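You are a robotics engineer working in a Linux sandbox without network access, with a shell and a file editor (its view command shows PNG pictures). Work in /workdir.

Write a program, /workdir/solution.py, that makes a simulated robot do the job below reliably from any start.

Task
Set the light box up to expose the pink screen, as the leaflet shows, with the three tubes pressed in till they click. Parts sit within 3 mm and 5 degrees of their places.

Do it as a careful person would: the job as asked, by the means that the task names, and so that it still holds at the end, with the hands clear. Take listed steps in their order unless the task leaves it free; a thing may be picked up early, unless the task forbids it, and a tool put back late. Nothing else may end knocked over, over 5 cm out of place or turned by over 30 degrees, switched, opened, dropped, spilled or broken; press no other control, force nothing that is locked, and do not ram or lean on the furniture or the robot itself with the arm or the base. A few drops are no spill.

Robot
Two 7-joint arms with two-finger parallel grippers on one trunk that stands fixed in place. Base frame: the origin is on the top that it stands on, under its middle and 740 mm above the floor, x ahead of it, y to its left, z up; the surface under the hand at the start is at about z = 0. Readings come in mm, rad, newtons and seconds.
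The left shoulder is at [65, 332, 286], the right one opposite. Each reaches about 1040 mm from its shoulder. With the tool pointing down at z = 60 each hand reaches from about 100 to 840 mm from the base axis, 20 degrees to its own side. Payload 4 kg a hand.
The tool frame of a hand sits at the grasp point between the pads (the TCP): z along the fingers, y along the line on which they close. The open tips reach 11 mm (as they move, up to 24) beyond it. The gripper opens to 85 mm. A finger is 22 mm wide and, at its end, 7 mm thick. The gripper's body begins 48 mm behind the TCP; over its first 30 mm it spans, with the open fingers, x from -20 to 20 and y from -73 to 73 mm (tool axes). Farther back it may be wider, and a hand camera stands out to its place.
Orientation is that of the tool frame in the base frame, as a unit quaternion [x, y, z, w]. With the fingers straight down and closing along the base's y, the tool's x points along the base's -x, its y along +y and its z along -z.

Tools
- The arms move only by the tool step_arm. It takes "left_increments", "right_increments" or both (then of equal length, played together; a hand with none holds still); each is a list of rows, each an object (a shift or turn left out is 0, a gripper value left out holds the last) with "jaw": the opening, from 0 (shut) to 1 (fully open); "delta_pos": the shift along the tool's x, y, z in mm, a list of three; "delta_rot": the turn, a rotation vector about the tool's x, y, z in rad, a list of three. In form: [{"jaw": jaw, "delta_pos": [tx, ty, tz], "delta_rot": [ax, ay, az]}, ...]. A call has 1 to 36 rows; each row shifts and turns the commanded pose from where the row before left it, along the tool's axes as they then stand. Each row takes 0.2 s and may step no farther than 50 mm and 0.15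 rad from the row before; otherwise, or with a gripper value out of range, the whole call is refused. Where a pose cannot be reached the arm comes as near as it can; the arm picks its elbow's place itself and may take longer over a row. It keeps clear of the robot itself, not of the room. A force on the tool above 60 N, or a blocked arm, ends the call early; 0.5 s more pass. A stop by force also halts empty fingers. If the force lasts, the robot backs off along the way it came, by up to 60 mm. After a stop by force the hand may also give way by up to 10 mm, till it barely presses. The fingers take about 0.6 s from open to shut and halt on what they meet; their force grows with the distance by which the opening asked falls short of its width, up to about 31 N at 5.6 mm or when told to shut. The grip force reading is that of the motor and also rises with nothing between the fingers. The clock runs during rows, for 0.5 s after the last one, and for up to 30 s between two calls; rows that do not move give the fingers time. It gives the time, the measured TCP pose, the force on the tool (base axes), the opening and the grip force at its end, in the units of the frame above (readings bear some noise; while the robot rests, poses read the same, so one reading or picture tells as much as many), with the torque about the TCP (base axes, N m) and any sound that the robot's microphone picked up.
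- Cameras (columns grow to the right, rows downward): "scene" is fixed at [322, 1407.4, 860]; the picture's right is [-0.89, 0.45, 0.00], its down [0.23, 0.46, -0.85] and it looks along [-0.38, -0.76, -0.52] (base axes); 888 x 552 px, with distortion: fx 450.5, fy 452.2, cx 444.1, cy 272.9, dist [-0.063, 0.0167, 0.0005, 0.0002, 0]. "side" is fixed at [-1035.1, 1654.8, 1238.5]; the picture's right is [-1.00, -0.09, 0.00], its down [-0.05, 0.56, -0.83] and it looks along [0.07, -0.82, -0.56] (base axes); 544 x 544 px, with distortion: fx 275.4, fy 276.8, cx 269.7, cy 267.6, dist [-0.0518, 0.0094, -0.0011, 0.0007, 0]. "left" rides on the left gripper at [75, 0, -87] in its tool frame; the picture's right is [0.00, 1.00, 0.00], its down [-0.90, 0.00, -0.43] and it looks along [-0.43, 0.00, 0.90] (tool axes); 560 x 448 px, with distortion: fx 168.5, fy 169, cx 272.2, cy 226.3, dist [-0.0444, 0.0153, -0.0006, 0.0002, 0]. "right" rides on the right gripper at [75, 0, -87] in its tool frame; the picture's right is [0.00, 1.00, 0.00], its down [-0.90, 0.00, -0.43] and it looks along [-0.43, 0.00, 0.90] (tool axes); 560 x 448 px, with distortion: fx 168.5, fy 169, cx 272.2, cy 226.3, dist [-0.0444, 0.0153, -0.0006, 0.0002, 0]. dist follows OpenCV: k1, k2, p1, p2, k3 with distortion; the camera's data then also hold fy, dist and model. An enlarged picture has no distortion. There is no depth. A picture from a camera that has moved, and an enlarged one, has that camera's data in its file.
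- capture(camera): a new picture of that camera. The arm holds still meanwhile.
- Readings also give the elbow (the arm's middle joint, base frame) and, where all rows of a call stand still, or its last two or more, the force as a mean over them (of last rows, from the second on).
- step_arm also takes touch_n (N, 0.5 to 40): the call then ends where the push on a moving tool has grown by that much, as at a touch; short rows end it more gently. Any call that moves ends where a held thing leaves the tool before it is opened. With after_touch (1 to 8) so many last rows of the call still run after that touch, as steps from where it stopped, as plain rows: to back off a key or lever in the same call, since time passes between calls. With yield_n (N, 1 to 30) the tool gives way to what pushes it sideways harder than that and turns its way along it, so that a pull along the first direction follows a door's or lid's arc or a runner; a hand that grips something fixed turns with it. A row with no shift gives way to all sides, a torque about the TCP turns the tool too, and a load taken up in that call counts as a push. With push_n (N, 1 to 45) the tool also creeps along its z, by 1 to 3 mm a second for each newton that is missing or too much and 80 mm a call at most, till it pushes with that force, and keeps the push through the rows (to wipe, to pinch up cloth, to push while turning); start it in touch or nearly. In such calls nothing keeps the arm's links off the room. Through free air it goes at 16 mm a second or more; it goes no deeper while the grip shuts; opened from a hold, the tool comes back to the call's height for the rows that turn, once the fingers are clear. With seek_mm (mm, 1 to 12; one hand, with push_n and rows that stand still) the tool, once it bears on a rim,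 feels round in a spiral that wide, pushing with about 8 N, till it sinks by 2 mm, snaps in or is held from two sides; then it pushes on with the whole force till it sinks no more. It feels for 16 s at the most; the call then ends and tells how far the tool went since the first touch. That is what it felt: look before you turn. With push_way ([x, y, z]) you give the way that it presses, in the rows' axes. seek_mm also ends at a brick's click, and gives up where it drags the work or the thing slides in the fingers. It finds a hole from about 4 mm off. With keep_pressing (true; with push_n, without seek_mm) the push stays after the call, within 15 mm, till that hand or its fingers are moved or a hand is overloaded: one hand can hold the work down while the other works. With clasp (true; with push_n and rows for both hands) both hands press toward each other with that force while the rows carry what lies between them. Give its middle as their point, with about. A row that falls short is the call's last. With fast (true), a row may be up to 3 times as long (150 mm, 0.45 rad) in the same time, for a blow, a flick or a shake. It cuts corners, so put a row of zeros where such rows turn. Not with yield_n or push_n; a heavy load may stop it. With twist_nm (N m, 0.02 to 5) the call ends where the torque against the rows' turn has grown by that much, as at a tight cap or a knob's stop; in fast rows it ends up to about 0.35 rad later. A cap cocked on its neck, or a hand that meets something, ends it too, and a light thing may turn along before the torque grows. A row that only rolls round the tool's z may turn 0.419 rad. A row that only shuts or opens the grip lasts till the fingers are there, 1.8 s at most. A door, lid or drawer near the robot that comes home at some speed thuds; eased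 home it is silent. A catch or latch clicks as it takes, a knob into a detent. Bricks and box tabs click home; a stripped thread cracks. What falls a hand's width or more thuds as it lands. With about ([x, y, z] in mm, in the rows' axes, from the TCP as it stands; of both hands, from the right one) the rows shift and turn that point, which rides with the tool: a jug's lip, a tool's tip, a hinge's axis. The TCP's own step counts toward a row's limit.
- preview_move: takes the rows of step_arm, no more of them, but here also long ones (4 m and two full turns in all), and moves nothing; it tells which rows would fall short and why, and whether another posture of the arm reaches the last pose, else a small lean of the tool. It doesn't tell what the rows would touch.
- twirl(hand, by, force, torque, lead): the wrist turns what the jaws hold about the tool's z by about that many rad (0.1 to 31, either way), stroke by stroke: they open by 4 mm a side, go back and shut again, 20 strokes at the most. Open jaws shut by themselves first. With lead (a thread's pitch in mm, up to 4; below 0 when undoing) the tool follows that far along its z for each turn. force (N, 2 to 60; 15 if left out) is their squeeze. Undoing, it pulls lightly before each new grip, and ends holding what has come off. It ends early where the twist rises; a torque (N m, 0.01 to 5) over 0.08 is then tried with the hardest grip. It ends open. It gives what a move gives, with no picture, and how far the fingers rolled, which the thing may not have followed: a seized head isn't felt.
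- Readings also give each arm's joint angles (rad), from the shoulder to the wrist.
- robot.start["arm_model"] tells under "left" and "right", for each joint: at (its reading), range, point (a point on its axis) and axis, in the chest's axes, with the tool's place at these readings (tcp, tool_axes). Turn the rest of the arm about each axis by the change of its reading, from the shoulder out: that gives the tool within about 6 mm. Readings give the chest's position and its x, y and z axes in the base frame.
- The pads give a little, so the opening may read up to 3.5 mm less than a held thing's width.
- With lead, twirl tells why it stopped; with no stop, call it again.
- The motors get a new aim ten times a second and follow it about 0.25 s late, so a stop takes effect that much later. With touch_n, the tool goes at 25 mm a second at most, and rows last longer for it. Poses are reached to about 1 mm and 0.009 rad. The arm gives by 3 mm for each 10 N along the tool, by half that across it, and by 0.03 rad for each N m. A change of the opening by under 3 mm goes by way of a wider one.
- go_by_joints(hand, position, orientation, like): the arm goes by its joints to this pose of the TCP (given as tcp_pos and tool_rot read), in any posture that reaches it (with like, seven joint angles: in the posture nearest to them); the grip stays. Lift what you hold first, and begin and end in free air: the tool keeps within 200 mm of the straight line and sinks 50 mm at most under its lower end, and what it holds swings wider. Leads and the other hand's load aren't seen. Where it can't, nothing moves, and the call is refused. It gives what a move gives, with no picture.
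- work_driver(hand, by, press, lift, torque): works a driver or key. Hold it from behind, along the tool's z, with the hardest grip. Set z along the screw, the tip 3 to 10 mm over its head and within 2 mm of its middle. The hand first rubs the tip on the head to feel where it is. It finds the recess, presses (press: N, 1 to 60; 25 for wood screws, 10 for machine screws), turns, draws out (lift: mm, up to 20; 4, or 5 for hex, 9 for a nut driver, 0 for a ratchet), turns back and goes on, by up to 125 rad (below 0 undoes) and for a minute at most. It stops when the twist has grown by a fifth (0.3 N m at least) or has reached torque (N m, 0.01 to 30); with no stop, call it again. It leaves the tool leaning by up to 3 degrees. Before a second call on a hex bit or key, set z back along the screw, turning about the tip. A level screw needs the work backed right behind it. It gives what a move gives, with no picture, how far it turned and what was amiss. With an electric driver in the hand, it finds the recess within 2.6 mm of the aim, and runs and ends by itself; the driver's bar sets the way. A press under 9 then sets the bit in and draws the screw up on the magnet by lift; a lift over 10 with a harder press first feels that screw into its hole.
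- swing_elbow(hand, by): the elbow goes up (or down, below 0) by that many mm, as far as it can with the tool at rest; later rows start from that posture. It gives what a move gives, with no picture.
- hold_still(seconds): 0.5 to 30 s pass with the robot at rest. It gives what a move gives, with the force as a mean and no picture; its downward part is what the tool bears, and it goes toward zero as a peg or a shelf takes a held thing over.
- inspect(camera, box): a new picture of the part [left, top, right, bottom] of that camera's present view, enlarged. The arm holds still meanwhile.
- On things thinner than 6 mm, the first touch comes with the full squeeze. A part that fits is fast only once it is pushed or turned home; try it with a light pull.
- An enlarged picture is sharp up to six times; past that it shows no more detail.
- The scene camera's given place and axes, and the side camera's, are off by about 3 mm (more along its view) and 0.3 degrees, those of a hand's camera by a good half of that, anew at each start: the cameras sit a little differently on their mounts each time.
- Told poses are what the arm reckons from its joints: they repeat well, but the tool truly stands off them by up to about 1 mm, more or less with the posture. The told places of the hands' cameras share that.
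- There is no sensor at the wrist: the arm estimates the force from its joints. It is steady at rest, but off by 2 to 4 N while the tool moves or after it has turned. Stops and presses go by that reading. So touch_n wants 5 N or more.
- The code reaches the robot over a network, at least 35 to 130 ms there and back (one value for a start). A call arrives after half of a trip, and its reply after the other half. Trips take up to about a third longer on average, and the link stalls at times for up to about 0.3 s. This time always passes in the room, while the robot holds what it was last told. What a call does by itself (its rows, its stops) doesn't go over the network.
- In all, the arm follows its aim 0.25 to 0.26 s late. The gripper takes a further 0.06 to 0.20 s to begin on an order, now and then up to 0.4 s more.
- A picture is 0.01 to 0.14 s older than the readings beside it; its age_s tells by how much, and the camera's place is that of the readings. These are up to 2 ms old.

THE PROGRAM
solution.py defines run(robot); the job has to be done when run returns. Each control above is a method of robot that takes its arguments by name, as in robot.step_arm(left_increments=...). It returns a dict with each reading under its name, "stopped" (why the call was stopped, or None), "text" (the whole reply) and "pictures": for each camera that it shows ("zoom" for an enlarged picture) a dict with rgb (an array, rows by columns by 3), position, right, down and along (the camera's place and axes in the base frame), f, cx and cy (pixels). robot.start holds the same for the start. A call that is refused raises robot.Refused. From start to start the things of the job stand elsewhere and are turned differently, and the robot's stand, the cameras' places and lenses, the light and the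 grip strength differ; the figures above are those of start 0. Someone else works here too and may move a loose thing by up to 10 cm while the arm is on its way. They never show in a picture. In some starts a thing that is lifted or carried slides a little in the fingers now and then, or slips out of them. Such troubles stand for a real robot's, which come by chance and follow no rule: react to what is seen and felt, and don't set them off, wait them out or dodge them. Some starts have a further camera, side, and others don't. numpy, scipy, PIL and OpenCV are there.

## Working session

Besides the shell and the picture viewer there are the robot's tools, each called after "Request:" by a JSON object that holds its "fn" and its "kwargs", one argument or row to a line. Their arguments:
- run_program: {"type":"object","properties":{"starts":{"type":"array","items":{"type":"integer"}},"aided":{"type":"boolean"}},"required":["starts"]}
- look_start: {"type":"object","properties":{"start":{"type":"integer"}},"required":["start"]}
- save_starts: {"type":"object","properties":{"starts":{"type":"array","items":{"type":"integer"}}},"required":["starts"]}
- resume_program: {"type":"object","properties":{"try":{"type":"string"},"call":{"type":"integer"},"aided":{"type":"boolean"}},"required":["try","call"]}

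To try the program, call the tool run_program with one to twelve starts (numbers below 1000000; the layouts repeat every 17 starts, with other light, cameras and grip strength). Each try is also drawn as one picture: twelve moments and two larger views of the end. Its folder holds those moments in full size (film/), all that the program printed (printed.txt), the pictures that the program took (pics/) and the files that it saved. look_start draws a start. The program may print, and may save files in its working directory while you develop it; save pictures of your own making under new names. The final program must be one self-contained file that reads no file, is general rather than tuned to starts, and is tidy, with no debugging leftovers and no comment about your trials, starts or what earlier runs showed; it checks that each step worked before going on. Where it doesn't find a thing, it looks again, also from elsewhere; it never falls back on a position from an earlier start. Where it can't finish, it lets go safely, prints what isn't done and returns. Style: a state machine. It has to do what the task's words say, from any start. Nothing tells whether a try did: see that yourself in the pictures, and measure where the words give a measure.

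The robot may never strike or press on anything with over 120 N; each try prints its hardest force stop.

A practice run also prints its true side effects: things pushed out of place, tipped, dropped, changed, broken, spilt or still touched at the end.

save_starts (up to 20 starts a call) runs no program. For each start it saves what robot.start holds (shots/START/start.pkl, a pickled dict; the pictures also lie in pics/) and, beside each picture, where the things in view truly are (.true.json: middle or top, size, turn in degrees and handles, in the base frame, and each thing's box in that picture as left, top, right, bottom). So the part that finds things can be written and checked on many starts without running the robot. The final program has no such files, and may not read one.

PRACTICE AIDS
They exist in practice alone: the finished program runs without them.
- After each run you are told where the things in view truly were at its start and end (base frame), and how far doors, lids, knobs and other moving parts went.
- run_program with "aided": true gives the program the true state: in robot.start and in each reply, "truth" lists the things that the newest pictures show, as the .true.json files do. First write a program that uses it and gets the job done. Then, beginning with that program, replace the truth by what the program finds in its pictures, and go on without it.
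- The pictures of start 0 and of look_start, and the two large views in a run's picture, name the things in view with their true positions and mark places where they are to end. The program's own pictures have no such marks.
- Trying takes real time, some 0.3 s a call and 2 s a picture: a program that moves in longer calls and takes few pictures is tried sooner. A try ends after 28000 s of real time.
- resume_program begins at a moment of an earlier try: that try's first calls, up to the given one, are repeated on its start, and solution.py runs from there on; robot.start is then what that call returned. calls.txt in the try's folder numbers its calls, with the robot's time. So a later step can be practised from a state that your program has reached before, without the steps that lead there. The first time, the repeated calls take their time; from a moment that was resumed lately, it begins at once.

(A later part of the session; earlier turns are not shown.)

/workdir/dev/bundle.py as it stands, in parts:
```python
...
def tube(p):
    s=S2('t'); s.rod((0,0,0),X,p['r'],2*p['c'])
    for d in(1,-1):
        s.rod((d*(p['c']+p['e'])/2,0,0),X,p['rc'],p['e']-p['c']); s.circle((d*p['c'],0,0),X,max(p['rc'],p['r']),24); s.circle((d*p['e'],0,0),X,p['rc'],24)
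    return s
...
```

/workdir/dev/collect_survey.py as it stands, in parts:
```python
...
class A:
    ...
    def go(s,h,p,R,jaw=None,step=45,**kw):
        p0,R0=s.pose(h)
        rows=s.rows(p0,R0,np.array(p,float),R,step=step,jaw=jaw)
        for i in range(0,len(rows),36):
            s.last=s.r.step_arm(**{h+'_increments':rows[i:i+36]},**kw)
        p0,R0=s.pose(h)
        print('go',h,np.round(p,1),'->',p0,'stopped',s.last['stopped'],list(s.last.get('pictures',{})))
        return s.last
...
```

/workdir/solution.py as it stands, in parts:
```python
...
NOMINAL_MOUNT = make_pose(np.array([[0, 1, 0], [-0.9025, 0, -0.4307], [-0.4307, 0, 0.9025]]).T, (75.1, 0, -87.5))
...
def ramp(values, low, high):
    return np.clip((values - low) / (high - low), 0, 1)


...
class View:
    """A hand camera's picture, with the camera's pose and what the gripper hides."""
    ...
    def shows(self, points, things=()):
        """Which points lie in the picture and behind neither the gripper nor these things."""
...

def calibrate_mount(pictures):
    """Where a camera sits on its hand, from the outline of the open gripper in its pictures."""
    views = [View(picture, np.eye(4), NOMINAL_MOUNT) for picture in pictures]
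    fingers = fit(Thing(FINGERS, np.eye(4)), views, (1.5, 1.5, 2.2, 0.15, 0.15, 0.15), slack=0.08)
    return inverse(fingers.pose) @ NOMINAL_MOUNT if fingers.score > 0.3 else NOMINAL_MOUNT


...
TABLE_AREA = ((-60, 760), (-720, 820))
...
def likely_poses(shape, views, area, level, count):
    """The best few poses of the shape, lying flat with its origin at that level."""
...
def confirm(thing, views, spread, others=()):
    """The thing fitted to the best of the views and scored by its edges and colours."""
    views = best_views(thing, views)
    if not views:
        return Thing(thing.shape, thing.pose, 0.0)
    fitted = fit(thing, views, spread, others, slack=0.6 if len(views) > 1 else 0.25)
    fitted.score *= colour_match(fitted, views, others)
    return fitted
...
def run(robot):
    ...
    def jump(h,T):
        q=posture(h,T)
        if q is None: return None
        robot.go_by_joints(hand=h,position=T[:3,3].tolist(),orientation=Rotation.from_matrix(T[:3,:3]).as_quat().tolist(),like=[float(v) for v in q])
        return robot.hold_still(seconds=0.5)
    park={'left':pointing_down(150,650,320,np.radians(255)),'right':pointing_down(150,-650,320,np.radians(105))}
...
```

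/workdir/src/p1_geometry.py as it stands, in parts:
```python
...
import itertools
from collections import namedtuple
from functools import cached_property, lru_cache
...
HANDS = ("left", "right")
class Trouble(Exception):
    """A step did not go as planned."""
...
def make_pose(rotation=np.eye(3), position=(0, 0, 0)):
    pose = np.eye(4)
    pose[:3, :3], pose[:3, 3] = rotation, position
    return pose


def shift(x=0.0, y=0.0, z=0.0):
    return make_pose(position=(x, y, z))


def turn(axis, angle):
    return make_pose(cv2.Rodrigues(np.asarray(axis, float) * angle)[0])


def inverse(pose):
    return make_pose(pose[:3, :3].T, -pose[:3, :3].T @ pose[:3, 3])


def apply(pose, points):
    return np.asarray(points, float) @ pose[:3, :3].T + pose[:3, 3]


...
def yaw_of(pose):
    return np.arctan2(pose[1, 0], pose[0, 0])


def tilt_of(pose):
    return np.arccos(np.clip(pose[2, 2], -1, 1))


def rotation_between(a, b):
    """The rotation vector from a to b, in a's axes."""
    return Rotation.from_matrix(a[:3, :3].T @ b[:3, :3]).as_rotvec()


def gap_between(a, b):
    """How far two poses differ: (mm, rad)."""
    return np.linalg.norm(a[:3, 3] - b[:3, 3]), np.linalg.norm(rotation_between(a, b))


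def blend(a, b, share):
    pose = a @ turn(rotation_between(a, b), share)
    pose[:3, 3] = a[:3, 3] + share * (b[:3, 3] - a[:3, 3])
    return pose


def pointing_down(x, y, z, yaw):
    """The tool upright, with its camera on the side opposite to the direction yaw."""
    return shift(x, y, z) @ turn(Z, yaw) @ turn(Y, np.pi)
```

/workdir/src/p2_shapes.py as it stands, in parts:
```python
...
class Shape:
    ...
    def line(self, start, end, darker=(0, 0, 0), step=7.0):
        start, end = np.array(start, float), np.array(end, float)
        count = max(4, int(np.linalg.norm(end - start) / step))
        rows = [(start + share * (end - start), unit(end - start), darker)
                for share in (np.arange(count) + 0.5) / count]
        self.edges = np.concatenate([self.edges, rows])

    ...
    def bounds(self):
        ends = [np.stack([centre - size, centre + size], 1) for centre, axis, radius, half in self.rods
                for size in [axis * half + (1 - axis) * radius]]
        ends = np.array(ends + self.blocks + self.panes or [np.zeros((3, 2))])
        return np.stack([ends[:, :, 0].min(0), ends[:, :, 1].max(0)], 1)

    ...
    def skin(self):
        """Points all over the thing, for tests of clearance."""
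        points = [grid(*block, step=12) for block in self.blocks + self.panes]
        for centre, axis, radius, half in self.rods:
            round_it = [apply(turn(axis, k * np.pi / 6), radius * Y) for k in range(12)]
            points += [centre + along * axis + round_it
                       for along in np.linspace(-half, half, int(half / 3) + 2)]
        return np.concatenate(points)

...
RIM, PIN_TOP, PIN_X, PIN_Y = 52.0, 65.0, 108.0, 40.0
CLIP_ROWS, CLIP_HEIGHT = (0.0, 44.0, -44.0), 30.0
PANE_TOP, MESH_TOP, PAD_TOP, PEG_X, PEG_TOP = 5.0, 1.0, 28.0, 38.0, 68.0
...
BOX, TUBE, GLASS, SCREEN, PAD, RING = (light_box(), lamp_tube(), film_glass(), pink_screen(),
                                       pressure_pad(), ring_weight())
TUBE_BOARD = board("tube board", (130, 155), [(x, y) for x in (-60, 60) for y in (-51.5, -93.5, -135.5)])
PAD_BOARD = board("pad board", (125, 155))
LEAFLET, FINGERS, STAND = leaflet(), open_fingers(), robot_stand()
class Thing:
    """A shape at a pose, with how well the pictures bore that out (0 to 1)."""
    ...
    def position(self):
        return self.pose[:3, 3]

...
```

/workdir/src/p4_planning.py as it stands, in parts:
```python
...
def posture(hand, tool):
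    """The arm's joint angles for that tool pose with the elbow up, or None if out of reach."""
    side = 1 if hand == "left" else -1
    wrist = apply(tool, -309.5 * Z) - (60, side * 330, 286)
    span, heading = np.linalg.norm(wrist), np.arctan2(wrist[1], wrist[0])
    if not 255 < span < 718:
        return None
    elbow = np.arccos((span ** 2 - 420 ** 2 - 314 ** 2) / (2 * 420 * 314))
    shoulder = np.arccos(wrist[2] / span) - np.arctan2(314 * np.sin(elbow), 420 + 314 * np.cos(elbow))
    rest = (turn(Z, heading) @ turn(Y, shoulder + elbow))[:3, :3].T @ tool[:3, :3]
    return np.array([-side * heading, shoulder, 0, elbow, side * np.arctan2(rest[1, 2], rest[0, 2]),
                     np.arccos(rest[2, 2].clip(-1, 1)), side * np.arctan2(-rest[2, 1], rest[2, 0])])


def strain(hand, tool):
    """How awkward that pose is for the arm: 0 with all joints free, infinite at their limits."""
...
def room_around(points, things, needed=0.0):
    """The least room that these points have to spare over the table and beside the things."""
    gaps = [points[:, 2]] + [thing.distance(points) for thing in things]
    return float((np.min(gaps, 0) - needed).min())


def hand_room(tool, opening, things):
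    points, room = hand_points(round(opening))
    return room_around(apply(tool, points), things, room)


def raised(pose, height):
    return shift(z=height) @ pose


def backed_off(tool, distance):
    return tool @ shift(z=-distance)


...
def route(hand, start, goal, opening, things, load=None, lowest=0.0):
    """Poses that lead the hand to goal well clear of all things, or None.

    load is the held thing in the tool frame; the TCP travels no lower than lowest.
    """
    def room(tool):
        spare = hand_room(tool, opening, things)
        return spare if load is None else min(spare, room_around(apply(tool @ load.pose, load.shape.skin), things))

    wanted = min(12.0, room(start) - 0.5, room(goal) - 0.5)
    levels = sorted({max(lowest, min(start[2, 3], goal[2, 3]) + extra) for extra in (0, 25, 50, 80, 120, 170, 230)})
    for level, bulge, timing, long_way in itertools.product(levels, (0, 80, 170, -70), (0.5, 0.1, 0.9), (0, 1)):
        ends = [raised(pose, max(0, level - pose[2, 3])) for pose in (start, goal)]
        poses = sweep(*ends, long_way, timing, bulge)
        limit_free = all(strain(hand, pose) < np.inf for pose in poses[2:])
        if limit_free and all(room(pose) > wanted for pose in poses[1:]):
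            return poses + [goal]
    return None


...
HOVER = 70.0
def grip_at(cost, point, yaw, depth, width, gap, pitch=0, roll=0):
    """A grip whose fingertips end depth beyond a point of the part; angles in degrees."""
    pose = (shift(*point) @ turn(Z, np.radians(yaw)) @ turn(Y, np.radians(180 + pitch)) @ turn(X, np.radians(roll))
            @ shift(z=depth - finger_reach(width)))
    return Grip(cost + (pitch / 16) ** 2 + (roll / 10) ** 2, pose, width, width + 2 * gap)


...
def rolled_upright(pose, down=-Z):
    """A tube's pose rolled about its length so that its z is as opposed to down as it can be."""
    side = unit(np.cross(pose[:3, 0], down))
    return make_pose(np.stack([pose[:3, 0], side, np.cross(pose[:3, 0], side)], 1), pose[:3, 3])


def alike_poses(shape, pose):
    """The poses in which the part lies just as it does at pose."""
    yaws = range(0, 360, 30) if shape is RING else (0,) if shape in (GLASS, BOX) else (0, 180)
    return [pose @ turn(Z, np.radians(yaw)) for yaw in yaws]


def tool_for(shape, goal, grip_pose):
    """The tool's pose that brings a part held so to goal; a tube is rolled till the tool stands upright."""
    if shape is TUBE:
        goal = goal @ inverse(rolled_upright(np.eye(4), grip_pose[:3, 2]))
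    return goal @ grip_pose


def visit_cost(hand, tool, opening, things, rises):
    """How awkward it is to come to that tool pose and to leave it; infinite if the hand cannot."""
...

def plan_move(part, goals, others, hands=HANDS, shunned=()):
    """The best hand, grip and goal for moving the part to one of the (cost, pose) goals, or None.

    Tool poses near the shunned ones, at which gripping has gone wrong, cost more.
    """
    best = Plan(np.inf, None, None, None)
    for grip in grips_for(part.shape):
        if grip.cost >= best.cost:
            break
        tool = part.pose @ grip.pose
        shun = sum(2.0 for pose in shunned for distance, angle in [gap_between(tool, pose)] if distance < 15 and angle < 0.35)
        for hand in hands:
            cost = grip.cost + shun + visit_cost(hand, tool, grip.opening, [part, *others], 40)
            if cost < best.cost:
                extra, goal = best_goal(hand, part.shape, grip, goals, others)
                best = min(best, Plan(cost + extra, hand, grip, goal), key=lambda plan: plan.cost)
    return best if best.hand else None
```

```bash
cd /workdir && python - <<'E'
s=open('src/p4_planning.py').read()
s=s.replace('''    wanted = min(12.0, room(start) - 0.5, room(goal) - 0.5)
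''','''    def wanted(tool):
        return min(12.0, *(spare - 1 + 0.1 * gap_between(tool, end)[0] for end, spare in at_ends))

    at_ends = [(start, room(start)), (goal, room(goal))]
''').replace("all(room(pose) > wanted for pose in poses[1:])","all(room(pose) > wanted(pose) for pose in poses)")
s=s.replace('''def plan_move(part, goals, others, hands=HANDS, shunned=()):''','''def plan_move(part, goals, others, ready=None, shunned=()):''')
s=s.replace('''    Tool poses near the shunned ones, at which gripping has gone wrong, cost more.
''','''    The ready hand is preferred; tool poses near the shunned ones, at which gripping has gone wrong, cost more.
''')
s=s.replace('''        for hand in hands:
            cost = grip.cost + shun + visit_cost(hand, tool, grip.opening, [part, *others], 40)
''','''        for hand, side in zip(HANDS, (1, -1)):
            cost = grip.cost + shun + 0.4 * (hand != ready) + max(0, -side * tool[1, 3] / 300)
            cost += visit_cost(hand, tool, grip.opening, [part, *others], 40) if cost < best.cost else 0
''')
s+='''

def staging_goals(part, others):
    """(cost, pose) places on the bare table where the part can be put down to be gripped anew."""
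    goals = []
    for x, y, yaw in itertools.product(range(170, 500, 40), range(-240, 361, 40), range(0, 360, 45)):
        pose = shift(x, y, 8 if part.shape is TUBE else 0) @ turn(Z, np.radians(yaw))
        room = min(thing.distance(apply(pose, part.shape.skin[::3])).min() for thing in others)
        if room > 15:
            goals.append((np.linalg.norm(pose[:3, 3] - part.position) / 300 + 3 * ramp(room, 50, 15), pose))
    return sorted(goals, key=lambda goal: goal[0])[:40]


def plan_push(tube, others):
    """(hand, start, end) of the best push with shut fingers that slides a hemmed-in tube along its length."""
    flat = shift(*tube.position) @ turn(Z, yaw_of(tube.pose))
    best = (np.inf, None)
    for way, length in itertools.product((1, -1), (60, 110)):
        slide = [shift(*(share * way * length * flat[:3, 0])) for share in np.linspace(0, 1, 6)]
        tall = [thing for thing in others if thing.shape not in (TUBE_BOARD, PAD_BOARD)]
        if min(thing.distance(apply(step @ tube.pose, TUBE.skin)).min() for step in slide for thing in tall) < -1.5:
            continue
        free = room_around(apply(slide[-1] @ raised(tube.pose, 60), [(0, 0, -60), (way * 30, 0, -60)]) + (0, 0, 20), tall)
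        for hand, yaw, aside, roll in itertools.product(HANDS, (0, 90, 180, 270), (0, 5, -5, 9, -9), (0, 10, -10)):
            behind = 72 + (11 if yaw % 180 == 0 else 13) + 5
            start = flat @ turn(X, np.radians(roll)) @ grip_at(0, (-way * behind, aside, 0), yaw, 3, 0, 0).pose
            cost = abs(aside) / 5 + abs(roll) / 10 + (yaw % 180 > 0) - free / 10 + length / 200
            if cost < best[0]:
                cost += max(visit_cost(hand, step @ start, 0, others, 40) for step in slide)
                best = min(best, (cost, (hand, start, slide[-1] @ start)), key=lambda pair: pair[0])
    return best[1]
'''
open('src/p4_planning.py','w').write(s)
s=open('src/p2_shapes.py').read()
s=s.replace("round_it = [apply(turn(axis, k * np.pi / 6), radius * Y) for k in range(12)]","round_it = [apply(turn(axis, k * np.pi / 6), radius * Y) for k in range(12)] + [np.zeros(3)]")
open('src/p2_shapes.py','w').write(s)
E
cat > src/p5_arm.py <<'E'


# ---------------------------------------------------------------- one arm

class Arm:
    """Moves one hand, works its gripper and takes pictures with its camera."""

    def __init__(self, robot, hand):
        self.robot, self.hand = robot, hand
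        self.mount = NOMINAL_MOUNT
        self.parked = False
        self.reply = robot.start
        self.heard = []

    def reading(self, name):
        return self.reply[f"{self.hand}_{name}"]

    @property
    def pose(self):
        return make_pose(Rotation.from_quat(self.reading("tool_rot")).as_matrix(), self.reading("tcp_pos"))

    @property
    def width(self):
        return self.reading("width")

    @property
    def push(self):
        """The upward force on the tool."""
        return self.reading("contact_force")[2]

    def call(self, control, **arguments):
        try:
            self.reply = getattr(self.robot, control)(**arguments)
        except self.robot.Refused as refusal:
            raise Trouble(f"{control} was refused: {refusal}") from refusal
        self.heard += [line for line in self.reply["text"].splitlines() if line.startswith("heard")]
        return self.reply["stopped"]

    def rest(self):
        self.call("hold_still", seconds=0.5)

    def follow(self, poses, step=25.0, **guard):
        """Leads the tool through the poses; tells whether a guard's touch ended that early."""
        rows, last = [], self.pose
        for pose in poses:
            distance, angle = gap_between(last, pose)
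            count = int(np.ceil(max(distance / step, angle / 0.14) - 1e-3))
            for part in [blend(last, pose, (k + 1) / count) for k in range(count)]:
                rows.append({"delta_pos": apply(inverse(last), part[:3, 3]).tolist(),
                             "delta_rot": rotation_between(last, part).tolist()})
                last = part
        self.parked = False
        for first in range(0, len(rows), 36):
            stopped = self.call("step_arm", **{f"{self.hand}_increments": rows[first:first + 36]}, **guard)
            if stopped and guard and "as much as was asked" in stopped:
                return True
            if stopped:
                raise Trouble(stopped)
        return False

    def go(self, *poses, within=1.5):
        """Moves through free air and makes sure that the tool arrives at the last pose."""
        self.follow(poses)
        for _ in range(3):
            distance, angle = gap_between(self.pose, poses[-1])
            if distance < within and angle < within / 120:
                return
            if distance > 25 or angle > 0.2:
                break
            self.follow(poses[-1:])
        distance, angle = gap_between(self.pose, poses[-1])
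        if distance > 3 or angle > 0.03:
            raise Trouble(f"the {self.hand} hand fell {distance:.0f} mm and {np.degrees(angle):.0f} degrees short")

    def feel(self, goal, force=6.0):
        """Moves slowly toward goal till the push grows by that force; gives the way that is left."""
        self.follow([goal], step=3.0, touch_n=force)
        return gap_between(self.pose, goal)[0]

    def jump(self, goal):
        """Goes by the joints to a pose high over the table, with the elbow up."""
        joints = posture(self.hand, goal)
        self.parked = False
        stopped = self.call("go_by_joints", hand=self.hand, position=goal[:3, 3].tolist(),
                            orientation=Rotation.from_matrix(goal[:3, :3]).as_quat().tolist(),
                            **({} if joints is None else {"like": joints.tolist()}))
        if stopped:
            raise Trouble(stopped)

    def set_jaws(self, opening):
        if abs(opening - self.width) > 1 or opening == 0:
            self.call("step_arm", **{f"{self.hand}_increments": [{"jaw": float(np.clip(opening / 85, 0, 1))}] * 2})

    def picture(self):
        self.rest()
        return self.robot.capture(camera=self.hand)["pictures"][self.hand]

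    def look(self, closely_at=None):
        """A view from where the hand is, and an enlarged one of the points closely_at if given."""
        views = [View(self.picture(), self.pose, self.mount, self.width)]
        points = [] if closely_at is None else closely_at[views[0].shows(closely_at)]
        if len(points):
            pixels = views[0].pixels(points)
            low, high = (pixels.min(0) - 14).clip(0), np.minimum(pixels.max(0) + 14, views[0].rgb.shape[1::-1])
            zoom = self.robot.inspect(camera=self.hand, box=[int(value) for value in (*low, *high)])
            views.append(View(zoom["pictures"]["zoom"], self.pose, self.mount, self.width))
        return views
E
cat > src/p6_job.py <<'E'


# ---------------------------------------------------------------- the job

# A step of the leaflet: the part, what it goes on, its seats there, and the height above a seat at which they first meet.
Step = namedtuple("Step", "shape base seats entry")
STEPS = [Step(TUBE, BOX, [shift(0, row, CLIP_HEIGHT) for row in CLIP_ROWS], 21.0),
         Step(GLASS, BOX, [shift(z=RIM)], PIN_TOP - RIM),
         Step(SCREEN, GLASS, [shift(z=PANE_TOP)], GLASS.top - PANE_TOP),
         Step(PAD, SCREEN, [shift(z=MESH_TOP)], SCREEN.top - MESH_TOP),
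         Step(RING, PAD, [shift(x, 0, PAD_TOP) for x in (PEG_X, -PEG_X)], PEG_TOP - PAD_TOP)]
PARTS = [step.shape for step in STEPS]

# For each thing: how many there are, the usual height of its origin, and how far a first guess at its pose may be off.
Sought = namedtuple("Sought", "count level spread")
SOUGHT = {BOX: Sought(1, 0, (3, 3, 1, 0.3, 0.3, 2)),
          GLASS: Sought(1, 6, (3, 3, 4, 2, 2, 2)),
          SCREEN: Sought(1, 6, (3, 3, 4, 2.5, 2.5, 2)),
          PAD: Sought(1, 5, (3, 3, 4, 3.5, 3.5, 3)),
          TUBE: Sought(3, 12, (3, 3, 4, 0, 4, 3)),
          RING: Sought(2, 4, (4, 4, 4, 12, 12, 0)),
          TUBE_BOARD: Sought(1, 0, (4, 4, 0.3, 0, 0, 2)),
          PAD_BOARD: Sought(1, 0, (4, 4, 0.3, 0, 0, 2)),
          LEAFLET: Sought(1, 0, (8, 8, 0.3, 0, 0, 2))}
BELIEVABLE = 0.25

PARKS = {"left": pointing_down(150, 650, 320, np.radians(255)), "right": pointing_down(150, -650, 320, np.radians(105))}


def survey_poses(hand, visit):
    """Where a hand looks from; each further visit is from other places."""
    side = 1 if hand == "left" else -1
    x, y, z = ((350, 0, 290), (290, 60, 290), (420, -60, 290))[visit % 3]
    along = [pointing_down(x, side * (y + offset), z, -side * np.pi / 2) for offset in (20, 220, 420)]
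    return along + [pointing_down(x - 90, side * (y + 130), z, np.pi)]


def outline(thing):
    return apply(thing.pose, thing.shape.edges[:, 0])


def misfit(shape, pose, seat):
    """How far a part is from a seat: sideways and in height (mm), and in angle (degrees)."""
    local = inverse(seat) @ pose
    if shape is RING:
        angle = tilt_of(local)
    elif shape is TUBE:
        angle = np.arccos(min(1.0, abs(local[0, 0])))
    else:
        angle = min(gap_between(alike, local)[1] for alike in alike_poses(shape, np.eye(4)))
    return np.hypot(local[0, 3], local[1, 3]), abs(local[2, 3]), np.degrees(angle)


def sits_in(part, seat):
    return bool(np.all(np.less(misfit(part.shape, part.pose, seat), (3.0, 3.0, 5.0 if part.shape is RING else 2.0))))


class Job:
    """The state machine. Each state is a method that gives the next state, or None at the end."""

    def __init__(self, robot):
        self.arms = {hand: Arm(robot, hand) for hand in HANDS}
        self.arm = None
        self.things = [Thing(STAND, np.eye(4))]
        self.seated = {}              # part -> index of its seat
        self.shunned = []
        self.setbacks = Counter()
        self.surveys = 0
        self.step = self.part = self.plan = None
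        self.held = None              # the held part in the tool frame
        self.staging = False

    def run(self):
        state = self.survey
        while state:
            try:
                state = state()
            except Trouble as trouble:
                print(f"{state.__name__}: {trouble}")
                self.setbacks[self.part] += 1
                state = self.recover if self.setbacks[self.part] < 12 else None
        self.finish()

    # ---- what is known

    def all_of(self, shape):
        return [thing for thing in self.things if thing.shape is shape]

    def others(self, *things):
        return [thing for thing in self.things if thing not in things]

    @property
    def base(self):
        return self.all_of(self.step.base)[0]

    def free_seats(self):
        taken = [seat for part, seat in self.seated.items() if part.shape is self.step.shape]
        return {index: self.base.pose @ seat for index, seat in enumerate(self.step.seats) if index not in taken}

    def search(self, shape, views, area, others, guesses=()):
        """The shape's believable poses in the area, the best first, without its known twins."""
        _, level, spread = SOUGHT[shape]
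        poses = likely_poses(shape, views, area, level, 2 + 2 * SOUGHT[shape].count)
        poses += [pose @ turn(Z, np.pi) for pose in poses if shape in (BOX, GLASS)]
        found = [confirm(Thing(shape, pose), views, spread, others) for pose in [*guesses, *poses]]
        kept = []
        for thing in sorted(found, key=lambda thing: -thing.score):
            points = apply(thing.pose, shape.skin)
            twins = [twin for twin in kept + others if twin.shape is shape]
            if thing.score > BELIEVABLE and all(twin.distance(points).min() > -5 for twin in twins):
                kept.append(Thing(shape, rolled_upright(thing.pose) if shape is TUBE else thing.pose, thing.score))
        return kept

    def find_again(self, thing, views):
        """Looks for a thing at and around its last place; gives how far it is from there, or None."""
        reach = 125 + np.hypot(*thing.shape.bounds[:2, 1])
        area = [(middle - reach, middle + reach) for middle in thing.position[:2]]
        found = self.search(thing.shape, views, area, self.others(thing), [thing.pose])
        if not found:
            return None
        before = thing.pose
        thing.pose = min(alike_poses(thing.shape, found[0].pose), key=lambda pose: gap_between(pose, before)[1])
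        return gap_between(before, thing.pose)[0]

    # ---- moving

    def rise(self, arm):
        """Takes an empty hand up to where it may go by its joints."""
        goal = raised(backed_off(arm.pose, 40), max(0, 230 - arm.pose[2, 3]))
        if arm.pose[2, 3] < 250:
            arm.follow([backed_off(arm.pose, 40), goal])

    def park(self, arm):
        if not arm.parked:
            self.rise(arm)
            arm.jump(PARKS[arm.hand])
            arm.parked = True

    def take_up(self, hand):
        """Makes that hand the working one, with the other out of its way."""
        self.arm = self.arms[hand]
        for arm in self.arms.values():
            if arm is not self.arm:
                self.park(arm)

    def travel(self, goal):
        """Takes the empty working hand to goal."""
        arm = self.arm
        lowest = 170 if gap_between(arm.pose, goal)[0] > 130 else 0
        poses = route(arm.hand, arm.pose, goal, arm.width, self.things, lowest=lowest)
        if poses is None or abs(arm.reading("joint angles")[2]) > 0.7:
            self.rise(arm)
            arm.jump(backed_off(goal, max(0, 260 - goal[2, 3])))
            poses = [goal]
        arm.go(*poses)

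    def vantage(self, tool):
        """A pose behind and beside that one, from which the camera sees the place from another side."""
        poses = [backed_off(tool, back) @ shift(y=aside) for back in (120, 90) for aside in (55, -55)]
        usable = [pose for pose in poses if hand_room(pose, self.arm.width, self.things) > 10]
        return min(usable + [backed_off(tool, HOVER)], key=lambda pose: round(min(strain(self.arm.hand, pose), 99) / 2))

    # ---- states

    def survey(self):
        """Looks over the whole table with both hands and finds the things not yet in place."""
        views = []
        for hand, arm in self.arms.items():
            self.take_up(hand)
            self.rise(arm)
            arm.set_jaws(85)
            shots = []
            for pose in survey_poses(hand, self.surveys):
                arm.jump(pose)
                shots.append((arm.picture(), arm.pose))
            arm.mount = calibrate_mount([picture for picture, _ in shots])
            views += [View(picture, tool, arm.mount, arm.width) for picture, tool in shots]
        self.surveys += 1
        missing = []
        for shape, sought in SOUGHT.items():
            self.things = [thing for thing in self.things if thing.shape is not shape or thing in self.seated]
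            wanted = sought.count - len(self.all_of(shape))
            found = self.search(shape, views, TABLE_AREA, self.things)[:wanted] if wanted else []
            self.things += found
            missing += [shape] * (wanted - len(found))
        self.part = None
        if any(shape in PARTS + [BOX] for shape in missing):
            raise Trouble("not found: " + ", ".join(shape.name for shape in missing))
        return self.choose

    def choose(self):
        """Picks the next part by the leaflet's order and plans how to move it."""
        self.step = next((step for step in STEPS if set(self.all_of(step.shape)) - set(self.seated)), None)
        if self.step is None:
            return None
        loose = [part for part in self.all_of(self.step.shape) if part not in self.seated]
        goals = [(0.01 * index, pose) for index, seat in self.free_seats().items()
                 for pose in alike_poses(self.step.shape, seat)]
        ready = self.arm.hand
        plans = [(plan_move(part, goals, self.others(part), ready, self.shunned), part) for part in loose]
        self.staging = not any(plan for plan, _ in plans)
        if self.staging:
            plans = [(plan_move(part, staging_goals(part, self.others(part)), self.others(part), ready, self.shunned), part)
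                     for part in loose]
        plans = [(plan, part) for plan, part in plans if plan]
        self.plan, self.part = min(plans, key=lambda pair: pair[0].cost) if plans else (None, loose[0])
        return self.approach if plans else self.push

    def push(self):
        """Slides a tube that no grip can reach along its length."""
        push = plan_push(self.part, self.others(self.part)) if self.part.shape is TUBE else None
        if push is None:
            raise Trouble(f"no way to get at the {self.part.shape.name}")
        hand, start, end = push
        self.take_up(hand)
        arm = self.arm
        arm.set_jaws(0)
        self.travel(backed_off(start, HOVER))
        before = self.part.pose
        moved = self.find_again(self.part, arm.look(outline(self.part)))
        if moved is None or moved > 6:
            raise Trouble("the tube is not where it was")
        start, end = (shift(*(self.part.position - before[:3, 3]) * (1, 1, 0)) @ pose for pose in (start, end))
        arm.go(backed_off(start, 45))
        if arm.feel(start) > 4:
            raise Trouble("the fingers met something beside the tube")
        arm.feel(end, 8)
        arm.go(backed_off(arm.pose, 100))
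        self.part.pose = shift(*(arm.pose @ shift(z=100))[:3, 3] - start[:3, 3]) @ self.part.pose
        self.setbacks[self.part] += 1
        if self.find_again(self.part, arm.look()) is None:
            raise Trouble("the tube is out of sight")
        return self.choose

    def approach(self):
        """Brings the open hand over the part and measures the part from two places."""
        part, grip = self.part, self.plan.grip
        self.take_up(self.plan.hand)
        arm = self.arm
        arm.set_jaws(grip.opening)
        planned = part.pose @ grip.pose
        self.travel(self.vantage(planned))
        views = arm.look()
        for closer in (True, False):
            moved = self.find_again(part, views)
            if moved is None:
                raise Trouble(f"the {part.shape.name} is not in sight")
            tool = part.pose @ grip.pose
            if moved > 8 or visit_cost(arm.hand, tool, grip.opening - 2, self.things, 40) == np.inf:
                self.setbacks[part] += 0.5
                return self.choose
            if closer:
                self.travel(backed_off(tool, 45))
                views = views + arm.look(outline(part))
                if confirm(part, views[1:], SOUGHT[part.shape].spread, self.others(part)).score < 0.3:
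                    views = views[1:]
        return self.grip

    def grip(self):
        """Lowers the fingers round the part, shuts them and lifts it."""
        arm, part, grip = self.arm, self.part, self.plan.grip
        tool = part.pose @ grip.pose
        arm.go(backed_off(tool, 32), within=0.7)
        self.shunned.append(tool)
        left = arm.feel(tool)
        if left > 2.5:
            raise Trouble(f"the fingers met something {left:.0f} mm before their place")
        arm.set_jaws(0)
        if abs(arm.width - grip.width) > 3:
            raise Trouble(f"the fingers shut to {arm.width:.1f} mm, not {grip.width:.0f}")
        self.shunned.pop()
        in_hand = inverse(arm.pose) @ part.pose
        in_hand[1, 3] = inverse(grip.pose)[1, 3]
        self.held = Thing(part.shape, in_hand)
        arm.follow([raised(arm.pose, 30)], step=6)
        return self.carry

    def measure_held(self, views):
        """Measures how the part lies in the fingers now."""
        arm, held = self.arm, self.held
        if abs(arm.width - self.plan.grip.width) > 4:
            raise Trouble(f"the {held.shape.name} has left the fingers")
        guess = Thing(held.shape, arm.pose @ held.pose)
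        free = {TUBE: (1, 0.5, 1, 0, 1.5, 0.5), RING: (1, 1, 1, 2, 2, 0)}.get(held.shape, (1, 1, 1, 2, 1.5, 0.7))
        fits = [fit(guess, views, np.multiply(free, scale)) for scale in (1, 3)]
        best = fits[fits[1].score > fits[0].score + 0.05]
        if best.score < 0.3:
            raise Trouble(f"the {held.shape.name} cannot be made out in the fingers")
        held.pose = inverse(arm.pose) @ best.pose
        self.part.pose = best.pose

    def tool_over(self, goal, height):
        return raised(tool_for(self.held.shape, goal, inverse(self.held.pose)), height)

    def carry(self):
        """Carries the part low over the table to above its place."""
        arm = self.arm
        self.measure_held(arm.look())
        above = self.tool_over(self.plan.goal, 25 if self.staging else self.step.entry + 22)
        poses = route(arm.hand, arm.pose, above, arm.width, self.others(self.part), self.held)
        if poses is None:
            raise Trouble(f"no way to carry the {self.part.shape.name}")
        arm.go(*poses)
        return self.put_down if self.staging else self.align

    def put_down(self):
        """Sets the part down on the table to grip it better."""
        self.measure_held(self.arm.look())
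        self.arm.feel(self.tool_over(self.plan.goal, -2), 5)
        self.let_go()
        self.setbacks[self.part] += 1
        if self.find_again(self.part, self.arm.look()) is None:
            raise Trouble(f"the {self.part.shape.name} is out of sight")
        return self.choose

    def align(self):
        """Lines the part up just over its seat, measuring both in the same pictures."""
        arm, base = self.arm, self.base
        seat = inverse(base.pose) @ self.plan.goal
        for look in range(5):
            views = arm.look(np.r_[outline(Thing(self.held.shape, arm.pose @ self.held.pose)), outline(base)] if look else None)
            self.measure_held(views)
            seen = fit(base, views, (2, 2, 0.7, 0.25, 0.25, 0.5), self.others(base))
            if seen.score < 0.3:
                raise Trouble(f"the {base.shape.name} cannot be made out")
            base.pose = seen.pose
            self.plan = self.plan._replace(goal=base.pose @ seat)
            over = self.tool_over(self.plan.goal, self.step.entry + 5)
            distance, angle = gap_between(arm.pose, over)
            arm.go(over, within=0.35)
            if look and distance < 2 and angle < 0.025:
                return self.seat
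        raise Trouble(f"the {self.part.shape.name} does not come to rest in the fingers")

    def seat(self):
        """Lowers the part into its seat, pressing a tube till it clicks."""
        arm, part, goal = self.arm, self.part, self.plan.goal
        arm.heard.clear()
        if part.shape is TUBE:
            arm.feel(self.tool_over(goal, -4), 14)
        else:
            arm.feel(self.tool_over(goal, -3), 6)
        self.measure_held(arm.look())
        if misfit(part.shape, part.pose, goal)[1] < 2.5:
            return self.release
        print(f"seat: the {part.shape.name} stopped short of its seat")
        self.setbacks[part] += 1
        if self.setbacks[part] % 4 >= 3:
            raise Trouble(f"the {part.shape.name} does not go in")
        arm.follow([raised(arm.pose, raised(goal, self.step.entry + 15)[2, 3] - part.position[2])], step=6)
        return self.align

    def let_go(self):
        arm = self.arm
        if arm.push > 4:
            arm.follow([raised(arm.pose, 0.3 * arm.push)])
        if self.held:
            self.part.pose = arm.pose @ self.held.pose
            self.part.pose = rolled_upright(self.part.pose) if self.part.shape is TUBE else self.part.pose
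        self.held = None
        arm.set_jaws(max(arm.width, self.plan.grip.width) + 9)
        arm.follow([backed_off(arm.pose, 24)], step=6)
        arm.follow([backed_off(arm.pose, HOVER - 24)])

    def release(self):
        self.let_go()
        return self.check

    def check(self):
        """Sees whether the part sits in its place."""
        arm, part, base = self.arm, self.part, self.base
        arm.set_jaws(85)
        views = arm.look(np.r_[outline(part), outline(base)])
        base.pose = fit(base, views, (1, 1, 0.7, 0.25, 0.25, 0.4), self.others(base)).pose
        seen = fit(part, views, np.multiply(SOUGHT[part.shape].spread, 0.4), self.others(part))
        part.pose = seen.pose
        for index, seat in self.free_seats().items():
            if seen.score > 0.3 and sits_in(part, seat):
                self.seated[part] = index
                print(f"the {part.shape.name} is in place")
                return self.choose
        raise Trouble(f"the {part.shape.name} does not sit right")

    def recover(self):
        raise SystemExit

    def finish(self):
        for arm in self.arms.values():
            self.park(arm)


def run(robot):
    Job(robot).run()
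E
sed -i 's/^from collections import namedtuple$/from collections import Counter, namedtuple/' src/p1_geometry.py
cat > dev/tail.py <<'E'


# ======== DEV ONLY
import pickle as _pk, time as _time, sys as _sys
np.set_printoptions(suppress=True,precision=1,linewidth=200)
_LOG=open('log.txt','w'); _T0=_time.process_time(); _JOB=[None]; _NV=[0]; _FITS=[]
def _log(*a): print(*a,file=_LOG,flush=True)
def _d(t): return f'{t.shape.name} {t.position} yaw {np.degrees(yaw_of(t.pose)):.1f} tilt {np.degrees(tilt_of(t.pose) if t.shape is not TUBE else np.arcsin(t.pose[2,0])):.1f} sc {t.score:.2f}'
_vi=View.__init__
def _v(self,picture,tool,mount,opening=None):
    _vi(self,picture,tool,mount,opening); self.id=None
    if opening is not None:
        self.id=_NV[0]; _NV[0]+=1; p=dict(picture); p['rgb']=cv2.imencode('.png',p['rgb'])[1]; _pk.dump((p,tool,mount,opening),open(f'v{self.id:03d}.pkl','wb'))
View.__init__=_v
_fit=fit
def fit(thing,views,spread,others=(),**kw):
    r=_fit(thing,views,spread,others,**kw); who=_sys._getframe(1).f_code.co_name
    if who not in('confirm','calibrate_mount'):
        dd=inverse(thing.pose)@r.pose
        _log(f'   fit#{len(_FITS)} {who} v{[v.id for v in views]}',_d(r),'d',dd[:3,3],np.degrees(rotation_between(thing.pose,r.pose)))
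        _rec(thing,r,views,spread,others)
    return r
def _rec(a,r,views,spread,others):
    _FITS.append((a.shape.name,a.pose.copy(),r.pose.copy(),[v.id for v in views],spread,[(o.shape.name,o.pose.copy()) for o in others])); _pk.dump(_FITS,open('fits.pkl','wb'))
_search=Job.search
def _s(self,shape,views,area,others,*a,**k):
    r=_search(self,shape,views,area,others,*a,**k)
    _log(f'   search#{len(_FITS)} {shape.name} v{[v.id for v in views]}:',' | '.join(_d(t)[len(shape.name):] for t in r[:SOUGHT[shape].count+1]))
    g=Thing(shape,a[0][0] if a and len(a[0]) else np.eye(4)); _rec(g,r[0] if r else g,views,SOUGHT[shape].spread,others); return r
Job.search=_s
_call=Arm.call
def _c(self,control,**kw):
    n=len(self.heard); r=_call(self,control,**kw)
    if control!='hold_still':
        rows=kw.get(self.hand+'_increments',[]); q=self.reading('joint angles')
        _log(f"  {self.reply['t']:.1f} {self.hand[0]} {control[:4]} {len(rows)}{'J' if rows and 'jaw' in rows[0] else ''}{' T%g'%kw['touch_n'] if 'touch_n' in kw else ''} {self.reading('tcp_pos')} F{self.reading('contact_force')} w{self.width} q3={q[2]:.1f} q7={q[6]:.1f}",(r or '')[:150].replace('the force on the tool changed by as much as was asked; the commanded pose now lies on the row','TOUCH'),*self.heard[n:])
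    return r
Arm.call=_c
def _wrap(n):
    f=getattr(Job,n)
    def g(self):
        _log(f'== {n} {self.part.shape.name if self.part else ""} cpu {_time.process_time()-_T0:.0f}')
        try: r=f(self)
        except Trouble as e: _log('!! TROUBLE',e); raise
        if n=='choose' and self.plan and r:
            p=self.plan; z=p.grip.pose[:3,2]; _log('   plan',_d(self.part),p.hand,f'cost {p.cost:.1f} at',p.grip.pose[:3,3]+24*z,f'lean {np.degrees(np.arccos(-z[2])):.0f} open {p.grip.opening}','staging' if self.staging else '',p.goal[:3,3])
        if n in('seat','check') and self.plan: _log('   misfit',np.round(misfit(self.part.shape,self.part.pose,self.plan.goal),2))
        return r
    g.__name__=n; setattr(Job,n,g)
for _n in 'survey choose push approach grip carry put_down align seat release check recover finish press search_for look_around relocate inspect'.split():
    if hasattr(Job,_n): _wrap(_n)
E
cat > dev/build.sh <<'E'
#!/bin/bash
cd /workdir; if [ "$1" = final ]; then cat src/p*.py > solution.py; else cat src/p*.py dev/tail.py > solution.py; fi
python -c "import ast;ast.parse(open('solution.py').read())" && wc -l solution.py
E
chmod +x dev/build.sh; dev/build.sh
```

```text
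1399 solution.py
```

Request:
{"fn": "run_program", "kwargs": {
  "starts": [0]
}}

```text
start 0: the program crashed; ended at 106 s after 51 calls; force stops 0; side effects: lb tube1 is still touched; picture: runs/011_start0/film.png
truly, at the start (base frame, mm): framed film glass middle [398.0, 382.0, 17.0], turned -86.0 degrees; coated screen middle [435.0, -227.0, 21.0], turned -87.0 degrees; pressure pad middle [286.0, -204.0, 43.0], turned 104.0 degrees; ring weight middle [61.0, -139.0, 14.0], turned 61.0 degrees; ring weight middle [215.0, -54.0, 14.0], turned -136.0 degrees; lamp tube middle [167.0, 48.0, 8.0], turned -167.0 degrees; lamp tube middle [135.0, 196.0, 8.0], turned 49.0 degrees; lamp tube middle [219.0, 374.0, 17.0], turned 148.0 degrees; tube board middle [334.0, 378.0, 12.0], turned -86.0 degrees; light box middle [361.0, 65.0, 33.0], turned -90.0 degrees; pad board middle [360.0, -232.0, 5.0], turned -87.0 degrees; light box leaflet middle [644.0, 140.0, 133.0], turned -89.0 degrees; blue t-shirt middle [380.0, 682.0, 36.0], its own corners (two of the hem, then the upper outer ends) [[301.0, 683.0, 2.0], [373.0, 693.0, 2.0], [427.0, 590.0, 1.0], [325.0, 765.0, 1.0]], the middle of its top edge [463.0, 669.0, 5.0], 19% lying open
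truly, at the end (base frame, mm): framed film glass middle [398.0, 382.0, 17.0], turned -86.0 degrees; coated screen middle [435.0, -227.0, 21.0], turned -87.0 degrees; pressure pad middle [286.0, -204.0, 43.0], turned 104.0 degrees; ring weight middle [61.0, -139.0, 14.0], turned 61.0 degrees; ring weight middle [215.0, -54.0, 14.0], turned -136.0 degrees; lamp tube middle [167.0, 48.0, 8.0], turned -167.0 degrees; lamp tube middle [135.0, 196.0, 38.0], turned 49.0 degrees; lamp tube middle [219.0, 374.0, 17.0], turned 148.0 degrees; light box middle [361.0, 65.0, 33.0], turned -90.0 degrees; tube board middle [334.0, 378.0, 12.0], turned -86.0 degrees; folded blue t-shirt middle [130.0, 795.0, 31.0], turned -89.0 degrees; folded blue t-shirt middle [140.0, 799.0, 10.0], turned -91.0 degrees; blue t-shirt middle [380.0, 682.0, 36.0], its own corners (two of the hem, then the upper outer ends) [[301.0, 683.0, 2.0], [373.0, 693.0, 2.0], [427.0, 590.0, 1.0], [325.0, 765.0, 1.0]], the middle of its top edge [463.0, 669.0, 5.0], 19% lying open
Traceback (most recent call last):
  File "solution.py", line 1348, in run
    Job(robot).run()
    ~~~~~~~~~~~~~~^^
  File "solution.py", line 1032, in run
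    state = state()
  File "solution.py", line 1391, in g
    try: r=f(self)
           ~^^^^^^
  File "solution.py", line 1253, in carry
    self.measure_held(arm.look())
    ~~~~~~~~~~~~~~~~~^^^^^^^^^^^^
  File "solution.py", line 1241, in measure_held
    best = fits[fits[1].score > fits[0].score + 0.05]
           ~~~~^^^^^^^^^^^^^^^^^^^^^^^^^^^^^^^^^^^^^^
TypeError: list indices must be integers or slices, not numpy.bool
```

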